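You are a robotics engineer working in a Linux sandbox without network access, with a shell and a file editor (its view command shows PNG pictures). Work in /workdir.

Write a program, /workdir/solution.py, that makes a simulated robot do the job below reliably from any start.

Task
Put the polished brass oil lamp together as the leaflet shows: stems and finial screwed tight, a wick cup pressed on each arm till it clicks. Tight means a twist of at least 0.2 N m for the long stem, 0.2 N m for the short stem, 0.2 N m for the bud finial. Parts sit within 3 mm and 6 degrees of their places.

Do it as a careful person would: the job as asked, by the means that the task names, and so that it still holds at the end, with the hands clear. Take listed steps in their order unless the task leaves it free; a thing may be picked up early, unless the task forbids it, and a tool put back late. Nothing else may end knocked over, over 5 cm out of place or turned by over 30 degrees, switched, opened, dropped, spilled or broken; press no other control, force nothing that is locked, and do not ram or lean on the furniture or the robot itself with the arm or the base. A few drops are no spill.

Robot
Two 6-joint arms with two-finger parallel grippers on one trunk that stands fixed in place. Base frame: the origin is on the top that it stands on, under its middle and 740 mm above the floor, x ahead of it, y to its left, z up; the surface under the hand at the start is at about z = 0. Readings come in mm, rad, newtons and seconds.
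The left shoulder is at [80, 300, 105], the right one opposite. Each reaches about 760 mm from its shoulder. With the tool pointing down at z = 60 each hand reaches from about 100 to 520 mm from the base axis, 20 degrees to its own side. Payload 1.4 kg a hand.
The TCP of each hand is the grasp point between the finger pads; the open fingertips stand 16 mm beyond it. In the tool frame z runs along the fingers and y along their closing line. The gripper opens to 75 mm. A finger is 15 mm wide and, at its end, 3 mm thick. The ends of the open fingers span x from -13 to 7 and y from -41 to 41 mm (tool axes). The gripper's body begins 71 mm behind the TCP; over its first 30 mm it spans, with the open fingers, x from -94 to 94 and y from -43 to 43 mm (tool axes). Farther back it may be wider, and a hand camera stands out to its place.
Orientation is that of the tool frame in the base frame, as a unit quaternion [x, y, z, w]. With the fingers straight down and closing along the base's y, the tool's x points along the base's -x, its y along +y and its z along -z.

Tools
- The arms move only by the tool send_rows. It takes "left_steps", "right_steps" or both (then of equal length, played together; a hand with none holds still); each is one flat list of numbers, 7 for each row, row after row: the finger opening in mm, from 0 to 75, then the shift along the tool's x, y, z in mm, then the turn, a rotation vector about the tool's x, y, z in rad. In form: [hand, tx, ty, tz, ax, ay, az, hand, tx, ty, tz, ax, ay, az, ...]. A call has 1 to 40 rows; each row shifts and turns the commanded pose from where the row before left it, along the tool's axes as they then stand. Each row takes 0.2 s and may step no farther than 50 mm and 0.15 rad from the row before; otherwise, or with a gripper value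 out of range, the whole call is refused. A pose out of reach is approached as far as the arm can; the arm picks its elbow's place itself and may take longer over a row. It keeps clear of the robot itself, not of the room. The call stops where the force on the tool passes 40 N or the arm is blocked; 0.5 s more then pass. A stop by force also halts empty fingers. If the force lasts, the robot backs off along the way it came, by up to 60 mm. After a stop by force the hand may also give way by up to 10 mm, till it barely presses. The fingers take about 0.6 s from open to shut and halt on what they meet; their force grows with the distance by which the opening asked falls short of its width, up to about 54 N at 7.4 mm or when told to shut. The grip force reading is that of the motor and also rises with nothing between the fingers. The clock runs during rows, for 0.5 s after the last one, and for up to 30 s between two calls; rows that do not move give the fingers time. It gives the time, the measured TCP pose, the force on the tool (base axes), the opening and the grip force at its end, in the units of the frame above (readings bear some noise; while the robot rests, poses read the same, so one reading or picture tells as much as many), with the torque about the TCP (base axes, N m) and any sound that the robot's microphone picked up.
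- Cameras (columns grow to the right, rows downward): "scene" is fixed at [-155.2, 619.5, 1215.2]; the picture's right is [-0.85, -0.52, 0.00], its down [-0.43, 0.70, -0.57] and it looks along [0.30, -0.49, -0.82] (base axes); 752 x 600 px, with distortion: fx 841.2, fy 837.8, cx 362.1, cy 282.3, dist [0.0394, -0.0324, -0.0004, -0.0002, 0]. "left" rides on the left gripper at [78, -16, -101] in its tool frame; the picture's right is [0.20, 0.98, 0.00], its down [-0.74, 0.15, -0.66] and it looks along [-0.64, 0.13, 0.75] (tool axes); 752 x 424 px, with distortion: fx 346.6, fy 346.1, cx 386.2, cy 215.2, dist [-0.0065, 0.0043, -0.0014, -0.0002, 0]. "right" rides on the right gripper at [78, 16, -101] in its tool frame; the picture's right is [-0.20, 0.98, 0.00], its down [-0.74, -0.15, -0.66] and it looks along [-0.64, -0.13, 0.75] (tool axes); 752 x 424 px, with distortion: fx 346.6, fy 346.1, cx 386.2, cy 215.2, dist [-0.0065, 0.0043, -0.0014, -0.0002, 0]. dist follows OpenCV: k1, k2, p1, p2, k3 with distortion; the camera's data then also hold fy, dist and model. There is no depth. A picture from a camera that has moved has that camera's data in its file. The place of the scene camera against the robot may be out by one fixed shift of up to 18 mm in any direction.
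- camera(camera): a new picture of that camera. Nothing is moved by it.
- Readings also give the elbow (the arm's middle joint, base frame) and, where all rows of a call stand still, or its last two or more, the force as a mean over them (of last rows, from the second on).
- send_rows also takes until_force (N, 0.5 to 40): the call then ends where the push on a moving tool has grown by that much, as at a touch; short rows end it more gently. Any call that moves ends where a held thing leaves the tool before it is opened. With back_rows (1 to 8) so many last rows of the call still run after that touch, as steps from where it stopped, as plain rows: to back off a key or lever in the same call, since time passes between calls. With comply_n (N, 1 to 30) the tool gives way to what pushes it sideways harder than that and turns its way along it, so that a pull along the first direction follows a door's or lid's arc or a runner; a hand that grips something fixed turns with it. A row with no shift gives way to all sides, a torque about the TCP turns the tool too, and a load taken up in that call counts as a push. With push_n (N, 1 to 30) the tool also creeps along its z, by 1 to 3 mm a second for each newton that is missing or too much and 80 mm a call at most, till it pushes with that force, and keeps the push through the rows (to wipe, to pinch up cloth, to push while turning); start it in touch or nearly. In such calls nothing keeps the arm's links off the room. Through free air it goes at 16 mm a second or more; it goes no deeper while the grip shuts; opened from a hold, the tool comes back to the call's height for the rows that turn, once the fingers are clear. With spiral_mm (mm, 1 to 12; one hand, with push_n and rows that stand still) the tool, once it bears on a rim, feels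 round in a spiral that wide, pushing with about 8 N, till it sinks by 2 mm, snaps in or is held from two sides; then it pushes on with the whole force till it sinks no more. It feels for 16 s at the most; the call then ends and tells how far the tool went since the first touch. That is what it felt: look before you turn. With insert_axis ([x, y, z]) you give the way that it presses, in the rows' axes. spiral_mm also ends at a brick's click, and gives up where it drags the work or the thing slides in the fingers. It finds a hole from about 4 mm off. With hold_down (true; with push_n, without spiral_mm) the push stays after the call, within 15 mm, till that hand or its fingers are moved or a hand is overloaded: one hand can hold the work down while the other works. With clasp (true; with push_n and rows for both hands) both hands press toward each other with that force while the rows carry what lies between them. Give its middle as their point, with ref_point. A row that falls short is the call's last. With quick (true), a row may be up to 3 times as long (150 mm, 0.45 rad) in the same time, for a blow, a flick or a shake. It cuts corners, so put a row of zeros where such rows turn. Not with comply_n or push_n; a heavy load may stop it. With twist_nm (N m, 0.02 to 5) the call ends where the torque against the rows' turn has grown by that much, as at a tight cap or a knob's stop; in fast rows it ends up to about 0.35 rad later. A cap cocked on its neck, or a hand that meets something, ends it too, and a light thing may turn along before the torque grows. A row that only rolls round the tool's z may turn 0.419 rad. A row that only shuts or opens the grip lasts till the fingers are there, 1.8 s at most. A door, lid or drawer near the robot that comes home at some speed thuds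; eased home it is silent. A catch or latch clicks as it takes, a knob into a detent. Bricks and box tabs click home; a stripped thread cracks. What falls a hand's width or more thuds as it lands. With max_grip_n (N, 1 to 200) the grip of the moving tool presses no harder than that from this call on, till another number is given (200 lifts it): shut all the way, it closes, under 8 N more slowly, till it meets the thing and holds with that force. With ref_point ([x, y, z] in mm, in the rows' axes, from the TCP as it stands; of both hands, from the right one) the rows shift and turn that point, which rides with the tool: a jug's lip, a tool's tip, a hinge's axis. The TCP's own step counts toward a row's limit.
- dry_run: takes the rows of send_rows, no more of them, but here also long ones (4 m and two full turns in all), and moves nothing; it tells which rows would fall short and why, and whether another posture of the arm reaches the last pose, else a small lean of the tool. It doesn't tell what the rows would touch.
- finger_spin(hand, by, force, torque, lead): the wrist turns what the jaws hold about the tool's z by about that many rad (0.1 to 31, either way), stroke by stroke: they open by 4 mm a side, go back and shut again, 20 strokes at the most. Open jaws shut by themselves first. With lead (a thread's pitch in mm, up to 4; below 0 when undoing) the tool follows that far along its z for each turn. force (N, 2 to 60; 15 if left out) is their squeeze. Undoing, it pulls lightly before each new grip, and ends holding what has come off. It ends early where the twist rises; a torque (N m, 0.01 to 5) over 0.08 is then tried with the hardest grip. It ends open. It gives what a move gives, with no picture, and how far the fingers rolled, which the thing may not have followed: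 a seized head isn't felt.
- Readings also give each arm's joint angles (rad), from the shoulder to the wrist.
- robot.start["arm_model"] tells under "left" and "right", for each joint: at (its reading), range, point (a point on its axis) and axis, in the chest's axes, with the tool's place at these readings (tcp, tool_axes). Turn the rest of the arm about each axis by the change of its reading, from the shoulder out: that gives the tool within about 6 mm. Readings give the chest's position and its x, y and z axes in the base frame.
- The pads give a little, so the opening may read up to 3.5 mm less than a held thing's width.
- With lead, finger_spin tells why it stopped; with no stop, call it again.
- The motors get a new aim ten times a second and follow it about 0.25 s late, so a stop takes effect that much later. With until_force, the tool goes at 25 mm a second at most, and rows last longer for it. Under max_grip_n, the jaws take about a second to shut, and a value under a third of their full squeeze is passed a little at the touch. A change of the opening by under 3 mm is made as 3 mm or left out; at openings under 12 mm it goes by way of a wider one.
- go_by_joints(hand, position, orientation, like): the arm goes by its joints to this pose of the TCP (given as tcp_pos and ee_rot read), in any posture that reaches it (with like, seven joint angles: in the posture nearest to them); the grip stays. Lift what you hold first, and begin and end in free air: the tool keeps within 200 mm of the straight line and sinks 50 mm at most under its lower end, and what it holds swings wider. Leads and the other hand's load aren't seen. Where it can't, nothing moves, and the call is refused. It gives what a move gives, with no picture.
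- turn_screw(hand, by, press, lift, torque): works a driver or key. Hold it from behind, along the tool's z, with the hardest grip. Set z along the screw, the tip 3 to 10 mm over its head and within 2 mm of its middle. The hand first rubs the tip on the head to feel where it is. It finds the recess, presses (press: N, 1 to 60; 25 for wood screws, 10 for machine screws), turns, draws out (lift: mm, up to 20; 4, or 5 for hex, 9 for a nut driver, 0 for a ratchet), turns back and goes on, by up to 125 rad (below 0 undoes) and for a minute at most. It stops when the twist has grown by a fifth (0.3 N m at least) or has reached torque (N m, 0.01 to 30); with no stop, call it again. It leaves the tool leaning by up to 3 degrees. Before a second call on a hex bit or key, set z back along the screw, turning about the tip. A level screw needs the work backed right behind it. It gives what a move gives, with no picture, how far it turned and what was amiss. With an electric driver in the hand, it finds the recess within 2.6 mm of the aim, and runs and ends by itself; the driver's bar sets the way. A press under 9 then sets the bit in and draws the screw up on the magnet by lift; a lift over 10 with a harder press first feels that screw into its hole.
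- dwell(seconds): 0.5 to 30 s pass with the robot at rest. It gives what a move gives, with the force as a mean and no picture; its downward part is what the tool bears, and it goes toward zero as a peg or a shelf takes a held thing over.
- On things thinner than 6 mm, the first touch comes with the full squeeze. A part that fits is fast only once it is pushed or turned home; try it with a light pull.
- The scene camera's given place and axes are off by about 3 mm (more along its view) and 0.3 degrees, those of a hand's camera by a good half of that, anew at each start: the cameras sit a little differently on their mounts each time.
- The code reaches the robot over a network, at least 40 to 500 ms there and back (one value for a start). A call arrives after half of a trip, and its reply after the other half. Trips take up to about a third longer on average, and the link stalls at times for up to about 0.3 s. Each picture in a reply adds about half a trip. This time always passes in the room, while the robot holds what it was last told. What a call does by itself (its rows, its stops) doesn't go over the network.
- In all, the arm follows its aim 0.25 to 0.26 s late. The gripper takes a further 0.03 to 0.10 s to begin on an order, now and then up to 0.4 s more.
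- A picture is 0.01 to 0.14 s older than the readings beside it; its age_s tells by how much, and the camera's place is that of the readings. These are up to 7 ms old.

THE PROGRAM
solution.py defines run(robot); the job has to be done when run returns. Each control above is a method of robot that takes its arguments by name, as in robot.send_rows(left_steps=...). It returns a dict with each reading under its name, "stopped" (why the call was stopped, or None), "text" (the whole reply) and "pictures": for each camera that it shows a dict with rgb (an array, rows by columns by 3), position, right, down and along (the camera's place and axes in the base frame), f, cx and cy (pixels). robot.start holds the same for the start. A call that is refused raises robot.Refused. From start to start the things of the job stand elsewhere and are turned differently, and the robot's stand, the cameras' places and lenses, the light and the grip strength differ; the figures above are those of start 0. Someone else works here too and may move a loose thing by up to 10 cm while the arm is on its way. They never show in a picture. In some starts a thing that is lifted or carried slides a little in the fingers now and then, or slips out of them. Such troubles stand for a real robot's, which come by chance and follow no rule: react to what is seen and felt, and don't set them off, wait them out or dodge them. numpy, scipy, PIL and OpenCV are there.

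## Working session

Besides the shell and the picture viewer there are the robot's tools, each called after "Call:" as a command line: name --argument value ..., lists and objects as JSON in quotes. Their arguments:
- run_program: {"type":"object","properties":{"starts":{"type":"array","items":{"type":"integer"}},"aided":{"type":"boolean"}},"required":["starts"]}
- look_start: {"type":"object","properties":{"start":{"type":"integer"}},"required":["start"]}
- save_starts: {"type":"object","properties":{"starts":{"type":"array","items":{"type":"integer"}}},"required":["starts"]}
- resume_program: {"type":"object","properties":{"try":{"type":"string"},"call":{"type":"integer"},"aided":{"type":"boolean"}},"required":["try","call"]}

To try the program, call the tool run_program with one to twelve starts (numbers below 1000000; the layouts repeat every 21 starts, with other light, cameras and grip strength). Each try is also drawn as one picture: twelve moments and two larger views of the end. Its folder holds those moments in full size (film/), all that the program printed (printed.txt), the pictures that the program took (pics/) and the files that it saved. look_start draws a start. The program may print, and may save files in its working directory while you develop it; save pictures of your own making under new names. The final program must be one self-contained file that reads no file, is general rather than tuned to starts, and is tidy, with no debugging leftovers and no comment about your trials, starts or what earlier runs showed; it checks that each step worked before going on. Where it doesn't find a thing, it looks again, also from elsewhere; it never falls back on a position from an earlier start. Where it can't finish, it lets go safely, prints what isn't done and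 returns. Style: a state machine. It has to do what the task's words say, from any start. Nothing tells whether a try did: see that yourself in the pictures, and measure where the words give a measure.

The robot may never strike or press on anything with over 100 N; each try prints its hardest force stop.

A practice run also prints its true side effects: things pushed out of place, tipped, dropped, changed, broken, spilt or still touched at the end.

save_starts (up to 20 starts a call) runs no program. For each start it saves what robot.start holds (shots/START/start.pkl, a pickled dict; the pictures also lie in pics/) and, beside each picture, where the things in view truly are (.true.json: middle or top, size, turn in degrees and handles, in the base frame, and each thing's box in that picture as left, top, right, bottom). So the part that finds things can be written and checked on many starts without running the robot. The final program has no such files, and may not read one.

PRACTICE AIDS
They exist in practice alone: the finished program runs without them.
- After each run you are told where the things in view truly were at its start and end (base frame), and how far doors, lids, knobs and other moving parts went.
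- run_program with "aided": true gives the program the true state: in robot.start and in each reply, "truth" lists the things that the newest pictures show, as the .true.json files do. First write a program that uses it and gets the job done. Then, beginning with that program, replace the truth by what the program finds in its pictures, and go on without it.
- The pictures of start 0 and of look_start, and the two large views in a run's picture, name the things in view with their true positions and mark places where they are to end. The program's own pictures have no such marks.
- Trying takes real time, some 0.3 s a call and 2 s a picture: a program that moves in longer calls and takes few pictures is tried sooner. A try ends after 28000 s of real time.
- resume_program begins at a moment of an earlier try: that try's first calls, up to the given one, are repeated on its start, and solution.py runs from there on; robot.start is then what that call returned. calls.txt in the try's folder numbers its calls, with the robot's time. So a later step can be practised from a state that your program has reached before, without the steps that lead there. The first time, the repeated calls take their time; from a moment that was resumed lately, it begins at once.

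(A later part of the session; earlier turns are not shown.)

```bash
cd /workdir && sed -n 420,830p src/h_job.py
```

```text
        def still_there():
            seen = part in world.look(arm.side)
            return part in world.parts and norm(origin(part.pose) - origin(planned)) < 20, seen

        arm.other.park()
        arm.opening = 75 if Room(arm).clearance(arm.solve(tool(1))[None], 75)[0] > 10 else grasp.opening
        arm.travel(tool(1))
        there, seen = still_there()
        if there:
            arm.opening = grasp.opening
            arm.line(tool(0.7))
            arm.settle(2.5)
            there, seen_again = still_there()
        if not there or not (seen or seen_again):
            if part in world.parts:
                part.sure, part.detail = False, 0.0
            world.bad_poses.append(arm.aim)
            raise Trouble(f"the {kind.title} is not where it was seen")
        arm.line(tool(0), step=6)
        if arm.settle(1.2, tries=3) and still_there()[0]:
            arm.line(tool(0))
            if arm.settle(1.2, tries=4):
                self.take_hold()
                arm.line(backed_off(arm.aim))
                world.look(arm.side)
                return self.fit if direct else self.put_down
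        world.bad_poses.append(arm.aim)
        raise Trouble(f"the fingers did not get round the {kind.title}")

    def close_on(self, part):
        arm = self.arm
        arm.grip(0)
        if abs(arm.width - GRIPS[part.kind.name].width) > 4:
            self.world.bad_poses.append(arm.aim)
            raise Trouble(f"the fingers did not close on the {part.kind.title} as they should")

    def take_hold(self):
        arm, part = self.arm, self.part
        self.close_on(part)
        part.put(arm.hand, squared(inverse(arm.hand.pose) @ part.pose, part.kind), [1.5, 0.6, 1.5, 0.02, 0.05, 0.02])
        part.loosen_turn(0.08)
        arm.carry(part)

    def put_down(self):
        world, arm, part, kind = self.world, self.arm, self.part, self.part.kind
        pose = best_put_down(world, arm, part, part.local, self.lane(), self.fitting_costs(kind))[1]
        if pose is None:
            raise Trouble(f"there is no place to put the {kind.title} down")
        log("put down", origin(pose))  # DEV
        self.seat = None
        arm.other.park()
        arm.travel(backed_off(pose @ inverse(squared(part.local, kind))))
        self.allow_for_sliding()
        world.look(arm.side)
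        arm.settle(3)
        arm.line(shift(-3 * Z) @ pose @ inverse(squared(part.local, kind)), step=6)
        self.let_go(None, laid(part.pose, rest_of(kind, pose)), resting_sigma(pose, 4, 0.1))
        arm.line(backed_off(arm.aim))
        world.look(arm.side)
        return self.choose

    def allow_for_sliding(self):
        self.part.loosen([2, 0, 2, 0, 0.04, 0])

    def let_go(self, parent, local, sigma):
        self.part.put(parent, local, sigma)
        self.arm.carry(None)
        self.arm.relax()
        self.arm.grip(open_width(self.part.kind, bool(parent)))

    # ---- fitting

    def tool_over_seat(self, height):
        return shift(height * Z) @ self.seat.pose @ inverse(self.part.local)

    def off_seat(self):
        return origin(self.part.pose) - origin(self.seat.pose)

    def fit(self):
        """Brings the held part over its seat and lowers it onto the rod or peg."""
        arm, part, kind = self.arm, self.part, self.part.kind
        room, ways = fitting_room(arm, kind), 90 if kind.round else 5
        cost, self.seat = min((best_fitting(room, kind, part.local, seat, ways) for seat in self.seats(kind)),
                              key=lambda fitting: fitting[0])
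        log("fit cost", cost)  # DEV
        if not np.isfinite(cost):
            raise Trouble(f"the {kind.title} cannot be fitted as it is held")
        depth = self.seat.depth
        arm.other.park()
        arm.travel(self.seat.standoff @ self.tool_over_seat(0))
        self.watch(origin(self.seat.pose) + depth * Z)
        arm.heard, self.corrections = "", 0
        for attempt in range(4):
            if attempt:
                self.watch(origin(self.seat.pose) + depth * Z, 25 * DEG, 4.0)
                part.loosen([5, 1, 5, 0, 0, 0])
            self.align(depth + 6)
            sunk = self.enter(depth)
            if kind.screwed:
                self.turn_by(-FIRST_TURN)
            elif sunk:
                return self.press if kind.name == "cup" else self.lower
            if not self.withdraw():
                return self.screw if kind.screwed else self.step_back
        raise Trouble(f"the {kind.title} does not go on")

    def align(self, height):
        for attempt in range(6):
            if attempt == 0 or not seen:
                self.allow_for_sliding()
                self.shaken(3.0 * attempt)
            found = self.look_with_both()
            seen = self.part in found and any(part in found for part in self.world.lamp())
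            off = self.off_seat() - height * Z
            log("align", seen, off, tilt_of(self.part.pose) / DEG)  # DEV
            if seen and attempt and norm(off[:2]) < 0.8 and abs(off[2]) < 3:
                return
            if seen:
                self.arm.line(self.tool_over_seat(height), step=5)
                self.arm.settle(0.7, point=origin(self.part.local))
            else:
                self.watch(self.part.centre, variety=3.0)
        if not seen:
            self.arm.lift(25)
            self.find_lamp(30)
            raise Trouble(f"the {self.part.kind.title} and the lamp are not both in sight")

    def enter(self, depth):
        """Lowers the part over the tip, and feels round for the hole if it rests on the tip."""
        arm = self.arm
        arm.line(self.tool_over_seat(depth - 9), step=2)
        for radius in (3, 5, None):
            off = self.off_seat()
            log("enter", off - depth * Z)  # DEV
            if off[2] < depth - 3.5 and norm(off[:2]) < 6:
                return True
            if radius:
                share = np.arange(1, 25) / 24
                arm.through(shift(radius * np.sin(np.pi * share)[:, None] * towards(25 * share)) @ arm.aim)
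                self.world.foot.loosen([0.5, 0.5, 0, 0, 0, 0])
        return False

    def withdraw(self):
        """Takes the held part off the lamp if it follows a light pull. If it has caught, it is left there."""
        part, seat = self.part, self.seat
        if self.arm.yields_to(5 if part.kind.screwed else 3.5):
            self.arm.line(self.tool_over_seat(seat.depth + 15), step=6)
            return True
        self.leave_on_lamp(1.5)
        return False

    def leave_on_lamp(self, doubt):
        seat = self.seat
        local = shift(max(0, self.off_seat()[2]) * Z) @ seat.local @ spin("z", self.twist_on_seat())
        self.let_go(seat.base, local, [0.5, 0.5, doubt, 0.005, 0.005, 0.04])

    def twist_on_seat(self):
        return heading((inverse(self.seat.pose) @ self.part.pose)[:3, 0])

    def lower(self):
        """Slides a plain part down its rod and leaves it there."""
        arm = self.arm
        arm.line(self.tool_over_seat(-3), step=4)
        for _ in range(2 * (self.part.kind.name == "star")):
            self.part.loosen_turn(0.06)
            self.look_with_both()
            log("star in hand", self.twist_on_seat() / DEG, _yaws())  # DEV
            arm.line(self.tool_over_seat(-3))
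        log("lowered", self.off_seat())  # DEV
        self.leave_on_lamp(3.0)
        return self.step_back

    def step_back(self):
        self.arm.lift(self.seat.depth + 15)
        return self.check

    def turn_by(self, angle, step=0.12, **options):
        """Turns the hand about the lamp's axis."""
        count = 1 + int(abs(angle) / step)
        turns = spin("z", angle * np.arange(1, count + 1) / count)
        return self.arm.through(about(origin(self.seat.pose), turns) @ self.arm.aim, **options)

    def screw(self):
        """Runs a stem or the finial down in quick strokes, tightens it in slow ones and tries it in one more."""
        world, arm, part = self.world, self.arm, self.part
        opening, twists = open_width(part.kind), self.twists[part.kind.name]
        arm.other.park()
        first, last, pitch = best_stroke(Room(arm, [part]), origin(part.pose) + 10 * Z, opening)
        middle = (first + last) / 2
        log("stroke", first / DEG, last / DEG, pitch / DEG)  # DEV

        def tool(yaw, above=0.0):
            return shift(origin(part.pose) + (9 + above) * Z) @ attitude(yaw, pitch)

        def stroke(twist):
            """Turns the part clockwise and lets go. Returns whether it met the twist."""
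            slow = twist > SNUG
            sweep = min(first - last, 0.99 if slow else np.pi)
            start = middle + sweep / 2
            self.turn_by(wrap(start - heading(arm.aim[:3, 2])))
            world.look(arm.side)
            arm.line(tool(start))
            arm.settle(1.2 if slow else 2.0, tries=4 if slow else 2)
            self.close_on(part)
            bias = arm.bias
            met = self.turn_by(-sweep, 0.025 if slow else 0.12, twist_nm=twist)
            turned = wrap(start - heading(arm.hand.pose[:3, 2]))
            log("stroke", twist, met, turned / DEG, arm.torque[2], self.off_seat()[2], arm.reply[arm.side + "_gripper_force"], _yaws())  # DEV
            arm.grip(opening)
            part.local = shift(-THREAD * turned / (2 * np.pi) * Z) @ part.local
            self.shaken(2.0 if met or slow else 0.5)
            world.look(arm.side)
            arm.bias = bias
            arm.line(tool(start - turned, 6))
            return met

        arm.grip(opening)
        if norm(origin(arm.aim) - origin(tool(0))) > 20:
            arm.travel(tool(middle) @ shift(-60 * Z))
            world.look(arm.side)
        arm.line(tool(np.clip(heading(arm.aim[:3, 2]), last, first), 3), step=6)
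        for _ in range(int(45 / (first - last)) + 4):
            if not stroke(SNUG):
                continue
            for twist in twists:
                stroke(twist)
            if stroke(TIGHT):
                part.fast = True
                self.turn_by(wrap(middle - heading(arm.aim[:3, 2])))
                arm.line(arm.aim @ shift(-60 * Z))
                self.watch(part.centre)
                return self.check
        raise Trouble(f"the {part.kind.title} does not get tight")

    def shaken(self, by):
        """Allows for the lamp and its loose parts having moved a little."""
        world = self.world
        keyed = world.lamp("ring") + world.lamp("star")
        world.foot.loosen([by, by, 0, 0, 0, 0.02 * by * bool(keyed)])
        for part in keyed:
            part.loosen_turn(0.015 * by)

    def push_home(self):
        """Pushes down, harder and harder, until there is a click."""
        arm = self.arm
        for force in [*np.linspace(8, HARDEST_PUSH, 7), 12, 0]:
            if "snap" not in arm.heard or force < norm(arm.push):
                arm.push = -force * Z
                arm.send([arm.goal])
                log("press", force, arm.force, origin(arm.hand.pose) - origin(arm.aim), arm.heard)  # DEV

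    def press(self):
        """Presses the held cup on its peg and leaves it there."""
        self.arm.line(self.tool_over_seat(0))
        self.push_home()
        self.leave_on_lamp(2.0)
        return self.step_back

    def press_on_top(self):
        """Presses with the fingertips on a cup that is on its peg but has not clicked."""
        fingertips = shift(self.part.kind.height * Z) @ attitude(0, 30 * DEG) @ shift(-FINGER[0, [0, 2, 1]] * (1, 0, 1))
        self.reach_for_part(inverse(fingertips), 16)
        self.push_home()
        self.arm.relax()
        return self.step_back

    def check(self):
        """Makes sure that the part sits where it belongs."""
        part, kind, seat = self.part, self.part.kind, self.seat
        part.fast |= kind.name == "cup" and "snap" in self.arm.heard
        self.last_grip = heading(self.arm.hand.pose[:3, 1])
        self.shaken(1.0)
        seen = part in self.look_with_both()
        for _ in range(3):
            if not seen:
                part.loosen([0.5, 0.5, 4, 0.02, 0.02, 0.1])
                seen = part in self.watch(part.centre, 28 * DEG, 3.0)
        if not seen:
            self.give_up_part()
            raise Trouble(f"the {kind.title} is not on the lamp")
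        height, twist = self.off_seat()[2], 0.0
        if kind.name == "star":
            twist = self.star_twist() - CARRIED_ON["star"]
            self.seat = seat = self.seats(kind)[0]
        log("check", kind.name, self.off_seat(), twist / DEG, part.fast, _yaws())  # DEV
        if kind.screwed and not part.fast:
            return self.screw
        self.corrections += 1
        if kind.name == "cup" and not part.fast:
            return self.press_on_top if self.corrections < 3 else self.grip_again
        if not part.fast and self.corrections < 4 and height > 2.5 or abs(twist) > (1.2 + 0.3 * self.corrections) * DEG:
            return self.grip_again
        part.put(seat.base, shift(origin(seat.local) - origin(part.local)) @ part.local,
                 [0.3, 0.3, 0.4, 0.003, 0.003, 0.015])
        self.todo.pop(0)
        self.part = self.seat = None
        return self.choose

    def give_up_part(self):
        self.world.dropped.add(self.part.kind)
        self.world.leads.append(self.part.centre * (1, 1, 0) + 10 * Z)
        self.world.forget(self.part)
        self.part = self.seat = None

    def reach_for_part(self, hold, opening):
        """Brings a hand from above to the part on the lamp."""
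        world, part, kind = self.world, self.part, self.part.kind
        here = self.seat._replace(local=shift(origin(part.local) - origin(self.seat.local)) @ self.seat.local)
        ways = {"ring": 5, "star": STAR_FLATS}.get(kind.name, 90)
        (cost, place), arm = min(((best_fitting(fitting_room(arm, kind, [part]), kind, hold, here, ways), arm)
                                  for arm in self.arms), key=lambda way: way[0][0])
        if not np.isfinite(cost):
            raise Trouble(f"the {kind.title} cannot be reached on the lamp")
        self.arm = arm
        arm.other.park()
        arm.opening, arm.heard = opening, ""
        arm.travel(place.standoff @ place.pose @ inverse(hold))
        self.watch(part.centre)
        for above in (20, 6):
            world.look(arm.side)
            arm.line(shift(above * Z) @ place.pose @ inverse(hold), step=6)
            arm.settle(1.0)
        arm.line(place.pose @ inverse(hold), step=3)

    def grip_again(self):
        """Takes hold of a part that is on the lamp but not as it should be."""
        part, kind = self.part, self.part.kind
        aside = heading(self.seat.pose[:3, 0]) - self.last_grip if kind.name == "star" else FIFTH / 2
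        self.reach_for_part(holds(kind, GRIPS[kind.name].pitch, kind.usual_rest) @ spin("z", aside), open_width(kind))
        self.take_hold()
        twist = self.twist_on_seat()
        if kind.name == "star":
            twist -= wrap(twist, FIFTH)
        self.seat = self.seat._replace(local=self.seat.local @ spin("z", twist))
        if kind.name != "cup":
            return self.lower
        if self.withdraw():
            raise Trouble("the wick cup does not click")
        part.fast = True
        return self.step_back

    # ---- ending

    def recover(self):
        """Gets the hand free and clear after trouble."""
        world, arm, part, seat = self.world, self.arm, self.part, self.seat
        over_seat = bool(arm.load and seat) and norm(self.off_seat()[:2]) < 10
        if arm.load and arm.width < 6:
            arm.carry(None)
            if over_seat:
                part.put(seat.base, shift(4 * part.kind.screwed * Z) @ seat.local, [0.5, 0.5, 3, 0.01, 0.01, 0.1])
            else:
                self.give_up_part()
        arm.relax()
        if self.bumped and world.foot:
            self.shaken(12.0)
            world.look("scene")
            self.look_with_both()
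        if arm.load and (not over_seat or self.off_seat()[2] > seat.depth + 4 or self.withdraw()):
            return self.put_down
        if arm.opening < 10:
            arm.grip(min(75, max(arm.width + 22, open_width(part.kind) if part else 0)))
        if self.part in world.loose():
            self.part.loosen([5, 5, 0, 0, 0, 0.1])
        cramped = Room(arm, alone=True).clearance(arm.goal[None], arm.opening)[0] < 12
        if cramped and slack(arm.solve(backed_off(arm.aim))) > 0:
            arm.line(backed_off(arm.aim))
        return self.check if self.part in world.lamp() else self.choose if world.foot else self.take_stock

    def look_over(self):
        """Looks at the finished lamp from both sides and from above. A star that lags is carried on by the finial."""
        world, seen = self.world, []
        self.shaken(2.0)
        for attempt in range(3):
            for arm in self.arms:
                middle = world.foot.centre + 135 * Z
                seen += self.view([Room(arm, alone=True)], middle, 270, 36 * DEG, 0.0, 2.0 * attempt)
            missing = [cup for cup in world.lamp("cup") if cup not in seen]
            if not missing:
                break
        for self.part in missing:
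            self.todo.append(self.part.kind)
            self.give_up_part()
        if missing:
            raise Trouble("a wick cup has come off")
        twist = self.star_twist()
        log("over", [part.kind.name for part in world.lamp() if part not in seen], twist / DEG, _yaws())  # DEV
        if twist > 3.5 * DEG and self.twists["finial"] != self.twists["short"]:
            self.twists["finial"] = self.twists["short"]
            finial = self.part = world.lamp("finial")[0]
            finial.fast, self.seat = False, self.seats(finial.kind)[0]
            self.todo.append(finial.kind)
            return self.screw
        if abs(twist) > 6 * DEG:
            print("Not done: the points of the star dish are out of line with the arms")
        return self.finish

    def finish(self):
        if self.todo:
            print("Not done:", ", ".join(kind.title for kind in self.todo))
        if self.todo and self.recover() == self.put_down:
            self.put_down()
        for arm in self.arms:
            arm.park()


def run(robot):
    Job(robot).run()
```

```bash
cd /workdir && ls runs/039_start54/pics/*.png | sort -t/ -k4 -n | tail -6 && python - <<'E'
import glob,os,cv2,numpy as np
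fs=sorted(glob.glob('runs/039_start54/pics/*.png'),key=lambda f:int(os.path.basename(f).split('_')[0]))[-4:]
ims=[cv2.imread(f) for f in fs]
ims=[cv2.resize(i,(752,424)) for i in ims]
cv2.imwrite('my/end54.png',np.vstack([np.hstack(ims[:2]),np.hstack(ims[2:])]))
E
for s in 52 62 42 54 55 60; do echo == $s; cut -c1-220 runs/040_start$s/printed.txt | uniq -c | head -24; done
```

```text
runs/039_start54/pics/1169_right.png
runs/039_start54/pics/1170_left.png
runs/039_start54/pics/1175_left.png
runs/039_start54/pics/1178_right.png
runs/039_start54/pics/1180_right.png
runs/039_start54/pics/1185_left.png
== 52
      1 88 put_down: the wick cup slipped out of the fingers
      1 110 put_down: the wick cup slipped out of the fingers
      1 905 fit: harness [ -50. -142.]
      1 978 fit: row 5 (row 5: the arm would meet the robot's body; short by 6.0 mm and 0.0 rad)
      1 1050 pick: the wick cup is not where it was seen
      1 1097 fit: row 1 (row 1: the arm can't take that pose from this posture; short by 0.0 mm and 0.052 rad)
      1 1187 choose: row 26 (row 26: the arm can't take that pose from this posture; short by 6.0 mm and 0.035 rad)
      1 1914 choose: row 13 (row 13: the arm can't take that pose from this posture; short by 21.0 mm and 0.087 rad)
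      1 2591 choose: a part is nowhere to be seen
      1 2591 Not done: wick cup, wick cup
      1 left 2 calls 2593 cpu 273 wall 4209
== 62
      1 017 rad)
      1 949 recover: row 1 (row 1: the arm would meet the robot's body; short by 7.0 mm and 0.017 rad)
      1 950 recover: row 1 (row 1: the arm would meet the robot's body; short by 7.0 mm and 0.017 rad)
      1 951 recover: row 1 (row 1: the arm would meet the robot's body; short by 8.0 mm and 0.017 rad)
      1 952 recover: row 1 (row 1: the arm would meet the robot's body; short by 7.0 mm and 0.017 rad)
      1 953 recover: row 1 (row 1: the arm would meet the robot's body; short by 7.0 mm and 0.017 rad)
      1 954 recover: row 1 (row 1: the arm would meet the robot's body; short by 7.0 mm and 0.017 rad)
      1 955 recover: row 1 (row 1: the arm would meet the robot's body; short by 7.0 mm and 0.017 rad)
      1 956 recover: row 1 (row 1: the arm would meet the robot's body; short by 7.0 mm and 0.017 rad)
      1 957 recover: row 1 (row 1: the arm would meet the robot's body; short by 7.0 mm and 0.017 rad)
      1 958 recover: row 1 (row 1: the arm would meet the robot's body; short by 7.0 mm and 0.017 rad)
      1 959 recover: row 1 (row 1: the arm would meet the robot's body; short by 7.0 mm and 0.017 rad)
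      1 959 Not done: wick cup, wick cup, wick cup, wick cup
      1 960 finish: row 1 (row 1: the arm would meet the robot's body; short by 7.0 mm and 0.017 rad)
      1 left 4 calls 960 cpu 69 wall 2066
== 42
      1 880 fit: harness [181.1  39.5]
      1 951 fit: harness [ -50. -142.]
      1 1011 fit: row 3 (row 3: the arm would meet the robot's body; short by 5.0 mm and 0.0 rad)
      1 1106 the wick cup cannot be gripped where it lies
      1 1136 fit: harness [ 120. -230.]
      1 1175 pick: row 2 (row 2: the arm would meet the robot's body; short by 9.0 mm and 0.0 rad)
      1 1420 the wick cup cannot be gripped where it lies
      1 1477 fit: harness [-50. 142.]
      1 2054 choose: a part is nowhere to be seen
      1 2054 Not done: wick cup
      1 left 1 calls 2056 cpu 181 wall 3320
== 54
      1  and 0.017 rad)
      1 1162 recover: row 1 (row 1: the arm would meet the robot's body; short by 8.0 mm and 0.017 rad)
      1 1163 recover: row 1 (row 1: the arm would meet the robot's body; short by 8.0 mm and 0.017 rad)
      1 1164 recover: row 1 (row 1: the arm would meet the robot's body; short by 7.0 mm and 0.017 rad)
      1 1165 recover: row 1 (row 1: the arm would meet the robot's body; short by 8.0 mm and 0.017 rad)
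      1 1166 recover: row 1 (row 1: the arm would meet the robot's body; short by 8.0 mm and 0.017 rad)
      1 1167 recover: row 1 (row 1: the arm would meet the robot's body; short by 8.0 mm and 0.017 rad)
      1 1168 recover: row 1 (row 1: the arm would meet the robot's body; short by 8.0 mm and 0.017 rad)
      1 1169 recover: row 1 (row 1: the arm would meet the robot's body; short by 8.0 mm and 0.017 rad)
      1 1170 recover: row 1 (row 1: the arm would meet the robot's body; short by 8.0 mm and 0.017 rad)
      1 1171 recover: row 1 (row 1: the arm would meet the robot's body; short by 8.0 mm and 0.017 rad)
      1 1172 recover: row 1 (row 1: the arm would meet the robot's body; short by 8.0 mm and 0.017 rad)
      1 1172 Not done: wick cup, wick cup
      1 1173 finish: row 1 (row 1: the arm would meet the robot's body; short by 8.0 mm and 0.017 rad)
      1 left 2 calls 1173 cpu 97 wall 2198
== 55
      1 155 pick: the long stem is not where it was seen
      1 884 fit: harness [-50. 142.]
      1 957 fit: row 4 (row 4: the arm would meet the robot's body; short by 6.0 mm and 0.0 rad)
      1 1027 fit: row 4 (row 4: the arm would meet the robot's body; short by 6.0 mm and 0.0 rad)
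      1 1106 fit: row 4 (row 4: the arm would meet the robot's body; short by 6.0 mm and 0.0 rad)
      1 1757 choose: a part is nowhere to be seen
      1 1757 Not done: wick cup
      1 left 1 calls 1759 cpu 152 wall 3242
== 60
      1 900 fit: harness [120. 230.]
      1 991 fit: harness [-50. 142.]
      1 1000 pick: row 2 (row 2: the arm would meet the robot's body; short by 5.0 mm and 0.0 rad)
      1 1017 pick: row 1 (row 1: the arm would meet the robot's body; short by 5.0 mm and 0.0 rad)
      1 1129 fit: harness [-50. 142.]
      1 1738 choose: a part is nowhere to be seen
      1 1738 Not done: wick cup, wick cup
      1 left 2 calls 1741 cpu 140 wall 2858
```

View /workdir/my/end54.png

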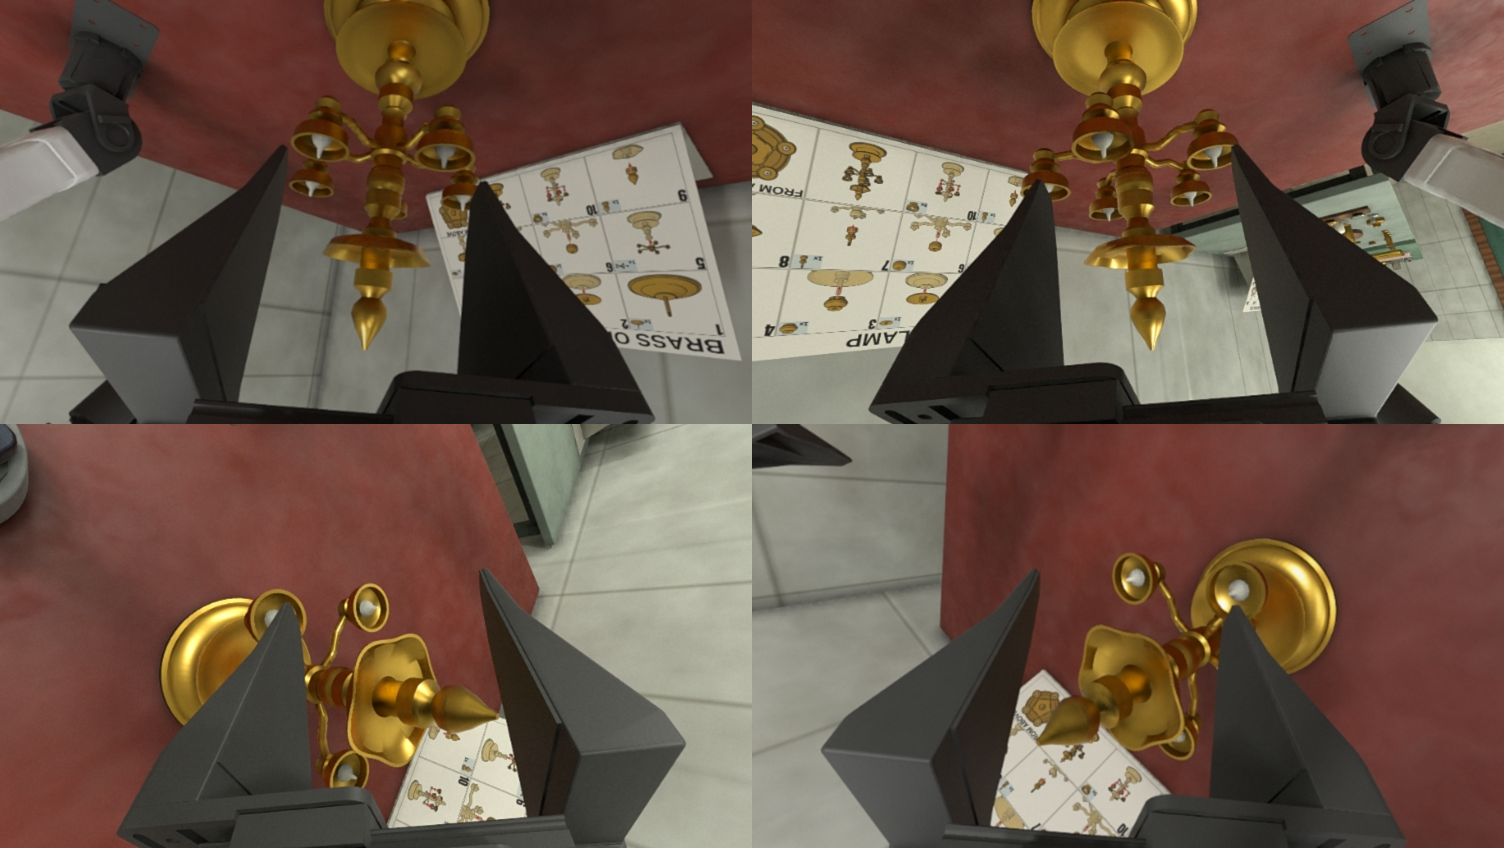

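```bash
cd /workdir && cat tools/build.py && ls tools exp
```

```text
"build.py [dev [RUNDIR CALL] [stop=N]|final]: concatenates src/*.py -> lamp.py (+ solution.py)"
import glob,sys,re
code=''.join(open(f).read().rstrip()+'\n\n\n' for f in sorted(glob.glob('/workdir/src/*.py'))).rstrip()+'\n'
open('/workdir/lamp.py','w').write(code+'\ndef log(*a): pass\n')
if 'final' in sys.argv: open('/workdir/solution.py','w').write(''.join(l for l in code.splitlines(True) if not l.rstrip().endswith('# DEV')))
if 'dev' in sys.argv:
    opts=dict(a.split('=',1) for a in sys.argv[2:])
    open('/workdir/solution.py','w').write(code+f'\n\nOPTS={opts!r}\n'+open('/workdir/tools/wrap.py').read())
exp:
twist.py
twist2.py

tools:
armov.py
build.py
cal0.py
cal1.py
cal2.py
cal3.py
cover.py
crops.py
det.py
det2.py
e
ed.py
edgestat.py
fake.py
feed.py
hyper.py
km1.py
kmock.py
layouts.py
ld.py
lg.py
mock.py
mont.py
moves.py
py
rect.py
refeed.py
shapefit.py
st.py
tr
track0.py
trackall.sh
turns.py
twists.py
why.py
wrap.py
zoom.py
zoomfit.py
```

```bash
cd /workdir && cp runs/039_start52/solution.py solution.py && cat tools/wrap.py && tools/tr 40.62 930 950 | cut -c1-260
```

```text
# ---- dev wrapper: OPTS resume=RUN:CALL (state pickle), stop=N (stop when len(todo)<=N), fails=N, calls=N
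import pickle as _pk, time as _tm, gzip as _gz, io as _io, os as _os, traceback as _tb, builtins as _bi
cv2.setNumThreads(1)
np.set_printoptions(precision=1,suppress=True,linewidth=200)
_NAME={'lamp foot':'foot','wide drip dish':'dish','large bead':'large','small bead':'small','five-armed ring':'ring','small star dish':'star','long stem':'long','short stem':'short','bud finial':'finial','wick cup':'cup'}
_G={}
def _fmt(a): return f'{a:.2f}' if isinstance(a,(float,np.floating)) else str(a)
def log(*a):
    _G['out'].write(f"{_G['rec'].n:4d} "+' '.join(map(_fmt,a))+'\n'); _G['out'].flush()
def print(*a): log('PRINT',*a); _G['said'].append(f"{_G['rec'].n} "+' '.join(map(str,a)))
class _Stop(BaseException): pass
class _Rec:
    def __init__(s,robot,n=0): s.r=robot; s.n=n; s.start=s.last=robot.start; s.Refused=robot.Refused; s.log=[('start',{},s.strip(robot.start))]
    def strip(s,d):
        d=dict(d); d['pictures']={c:{k:v for k,v in p.items() if k!='rgb'} for c,p in (d.get('pictures') or {}).items()}; d['n']=s.n; return d
    def __getattr__(s,n):
        f=getattr(s.r,n)
        def g(**kw):
            if len(s.log)>int(OPTS.get('calls',4000)): raise _Stop
            t=_tm.time()
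            try: d=f(**kw)
            except s.Refused as e:
                s.log.append(('refused',kw,{'text':str(e),'n':s.n})); raise
            s.n+=1; e=s.strip(d); e['wall']=_tm.time()-t; s.log.append((n,kw,e)); s.last=d
            if d.get('stopped') or d.get('heard'): log('   REPLY',d.get('stopped'),d.get('heard'))
            return d
        return g
class _P(_pk.Pickler):
    def persistent_id(s,o):
        if isinstance(o,type) and globals().get(o.__name__) is o and o.__module__==Job.__module__: return ('c',o.__name__)
        if isinstance(o,Kind): return ('k',o.name)
        if isinstance(o,_Rec): return ('r',)
        if isinstance(o,np.ndarray) and o.size>200000 and o.dtype!=bool: return ('n',)
class _U(_pk.Unpickler):
    def persistent_load(s,p): return globals()[p[1]] if p[0]=='c' else KINDS[p[1]] if p[0]=='k' else _G['rec'] if p[0]=='r' else None
def _truth(part,T):
    c=[t for t in T or [] if _NAME.get(t['name'])==part.kind.name]
    return min(c,key=lambda t:norm(part.centre-t['centre'])) if c else None
def _yaws(): return ' '.join(f"{_NAME[t['name']]}:{t['yaw']:.0f}" for t in _G['rec'].last.get('truth') or [] if t['name']!='leaflet' and t['centre'][2]>40 and _NAME[t['name']] not in('dish','large','small','cup'))
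_look,_step,_meas=World.look,Job.step,World._measure
def _meas2(self,picture,part,**k):
    f=_meas(self,picture,part,**k); _G['fits'][part]=f; _G['pic']=picture; return f
def _look2(self,name):
    _G['fits']={}; before=list(self.parts); t=_tm.process_time(); seen=_look(self,name); job=_G['job']; T=_G['rec'].last.get('truth'); s=''
    for p in (job.part,self.foot):
        if p in self.parts:
            f=_G['fits'].get(p); u=_truth(p,T)
            s+=f' | {p.kind.name} '+(f'{f.score:.2f}/{f.shown:.1f}' if f else '-')+(f" err {p.centre-u['centre']} tilt {tilt_of(p.pose)/DEG:.0f}/{u['tilt']}" if u else '')
    new=[f"{p.kind.name}{'' if p.sure else '?'}" for p in self.parts if p not in before]; old=[f"{p.kind.name}{'' if p.sure else '?'}" for p in before if p not in self.parts]
    log(f'   look {name[0]} n={len(seen)}'+(f" +{','.join(new)}" if new else '')+(f" -{','.join(old)}" if old else '')+(f' leads={len(self.leads)}' if self.leads else '')+s)
    if 'onlook' in _G: _G['onlook'](self,name)
    return seen
def _step2(self,state):
    if 'replay' not in _G:
        with _gz.open(f"states/{_G['rec'].n}.pkl",'wb',1) as f: _P(f).dump((self,state.__name__))
    log('STATE',state.__name__,self.part.kind.name if self.part else '',f"t={_G['rec'].last.get('t','')} cpu={_tm.process_time()-_G['cpu']:.0f}")
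    if len(self.todo)<=int(OPTS.get('stop',-1)) or sum(self.failures.values())-_G['f0']>int(OPTS.get('fails',99)) or self.steps[self.stage]>int(OPTS.get('steps',45)): raise _Stop
    return _step(self,state)
World.look,Job.step,World._measure=_look2,_step2,_meas2
def _mend(job,rec):
    class R: start=job.arm.reply
    new=Job(R); old=not hasattr(job.world,'table_corners')
    for a,b in [(job,new),(job.world,new.world),*zip(job.arms,new.arms)]+[(p,Part(new.world.belief,p.kind,p.local,[1]*6)) for p in job.world.parts]:
        for k,v in vars(b).items(): vars(a).setdefault(k,v)
    if old: job.world.scene_table=False; job.world.table_corners=np.array([(-80,-450),(-80,450),(800,450),(800,-450.)])
def run(robot):
    res=OPTS.get('resume'); _os.makedirs('states',exist_ok=True)
    rec=_G['rec']=_Rec(robot,int(res.split(':')[1]) if res else 0); _G.setdefault('out',open('trace.txt','w')); _G['said']=[]; _G['cpu']=_tm.process_time(); w=_tm.time(); job=None
    try:
        if res: job,name=_U(_gz.open('/workdir/runs/%s/states/%s.pkl'%tuple(res.split(':')))).load()
        else: job,name=Job(rec),'survey'
        if res: _mend(job,rec)
        _G['job']=job; _G['f0']=sum(job.failures.values()); state=getattr(job,name)
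        if 'exp' in OPTS: exec(open(f"/workdir/exp/{OPTS['exp']}.py").read(),globals()); state=experiment(job,rec)
        while state: state=job.step(state)
    except _Stop: log('STOPPED')
    except Exception: print(_tb.format_exc()[-900:])
    finally:
        if 'replay' not in _G: _pk.dump(rec.log,open('log.pkl','wb'))
    log('END',[(t['name'],t['centre'],t['yaw'],t['tilt']) for t in rec.last.get('truth') or []])
    _bi.print('\n'.join(_G['said'])[-1200:]); _bi.print(f"left {len(job.todo)} calls {rec.n} cpu {_tm.process_time()-_G['cpu']:.0f} wall {_tm.time()-w:.0f}")
# practice harness: drop=dish,ring,... lets these parts fall beside the lamp the first time they are carried to it
_fit=Job.fit
def fit(self):
    arm,part=self.arm,self.part; done=_G.setdefault('let',set())
    if part.kind.name in OPTS.get('drop','').split(',') and part.kind.name not in done:
        done.add(part.kind.name); rng=np.random.default_rng(int(abs(part.centre[0])*1e4)); foot=origin(self.world.foot.pose)*(1,1,0); arm.other.park()
        for k in range(60):
            to=foot+towards(heading(part.centre-foot)+rng.normal(0,.5))*(70+k/2+rng.uniform(.25,.9)*part.kind.size/2)+rng.uniform(60,110)*Z
            base=origin(arm.hand.parent.pose); T=shift(to-part.centre)@about(part.centre,spin('z',heading(to-base)-heading(part.centre-base)+rng.normal(0,.3)))@arm.aim; q=arm.solve(T)
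            if slack(q)>.05 and Room(arm).clearance(q[None],0,part)[0]>8:
                arm.travel(T); log('LET FALL',part.kind.name,to); arm.load=None; arm.grip(60); arm.grip(0); arm.load=part; raise Slipped('harness '+part.kind.name)
    return _fit(self)
Job.fit=fit
_over=Job.overlook
def overlook(self):
    _over(self)
    if OPTS.get('miss') and 'missed' not in _G: _G['missed']=self.world.missed=True
Job.overlook=overlook
# practice harness: spots=1 leaves cups at hard places
_fit2=Job.fit
def fit(self):
    arm,part=self.arm,self.part; foot=origin(self.world.foot.pose)*(1,1,0)
    if OPTS.get('spots') and part.kind.name=='cup' and self.stage not in _G.setdefault('left',set()):
        _G['left'].add(self.stage); rng=np.random.default_rng(int(abs(part.centre[0])*1e4)); arm.other.park()
        for k in range(40):
            s=rng.choice([1,-1]); to=np.array([(31,177*s,0),(-50,142*s,0),(120,230*s,0),(60,177*s,0),foot+94*X,foot-94*X][rng.integers(6)],float)
            T=approach(shift(to+6*Z)@spin('z',np.arange(72)*5*DEG)@inverse(squared(part.local,part.kind))); c=strain(Room(arm,alone=True),T,46,-3.5,True)
            if np.isfinite(c.min()):
                T=T[c.argmin()]; arm.travel(T[-1]); arm.settle(2); arm.line(T[0],step=6); log('LET FALL cup',to); arm.load=None; arm.grip(46); arm.line(T[-1]); arm.grip(0); arm.load=part; raise Slipped(f'harness {to[:2]}')
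    return _fit2(self)
Job.fit=fit
 930 look l n=2 | cup 0.86/1.0 err [1.5 -5.2 -0.5] tilt 0/0
 934 look l n=2 | cup 0.78/1.0 err [1.5 -5.2 -0.5] tilt 0/0
 938 look l n=2 | cup 0.77/0.7 err [2.2 -5. 0. ] tilt 1/0
 938 STATE fit cup t=
 942 PRINT fit: row 6 (row 6: the arm would meet the robot's body; short by 3.0 mm and 0.0 rad)
 942 STATE recover cup t=1633.9
 943 PRINT recover: row 1 (row 1: the arm would meet the robot's body; short by 7.0 mm and 0.017 rad)
 943 STATE recover cup t=1634.8
 944 PRINT recover: row 1 (row 1: the arm would meet the robot's body; short by 7.0 mm and 0.017 rad)
 944 STATE recover cup t=1635.7
 945 PRINT recover: row 1 (row 1: the arm would meet the robot's body; short by 7.0 mm and 0.017 rad)
 945 STATE recover cup t=1636.7
 946 PRINT recover: row 1 (row 1: the arm would meet the robot's body; short by 7.0 mm and 0.017 rad)
 946 STATE recover cup t=1637.6
 947 PRINT recover: row 1 (row 1: the arm would meet the robot's body; short by 7.0 mm and 0.017 rad)
 947 STATE recover cup t=1638.5
 948 PRINT recover: row 1 (row 1: the arm would meet the robot's body; short by 7.0 mm and 0.017 rad)
 948 STATE recover cup t=1639.4
 949 PRINT recover: row 1 (row 1: the arm would meet the robot's body; short by 7.0 mm and 0.017 rad)
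 949 STATE recover cup t=1640.3
 950 PRINT recover: row 1 (row 1: the arm would meet the robot's body; short by 7.0 mm and 0.017 rad)
 950 STATE recover cup t=1641.2
```

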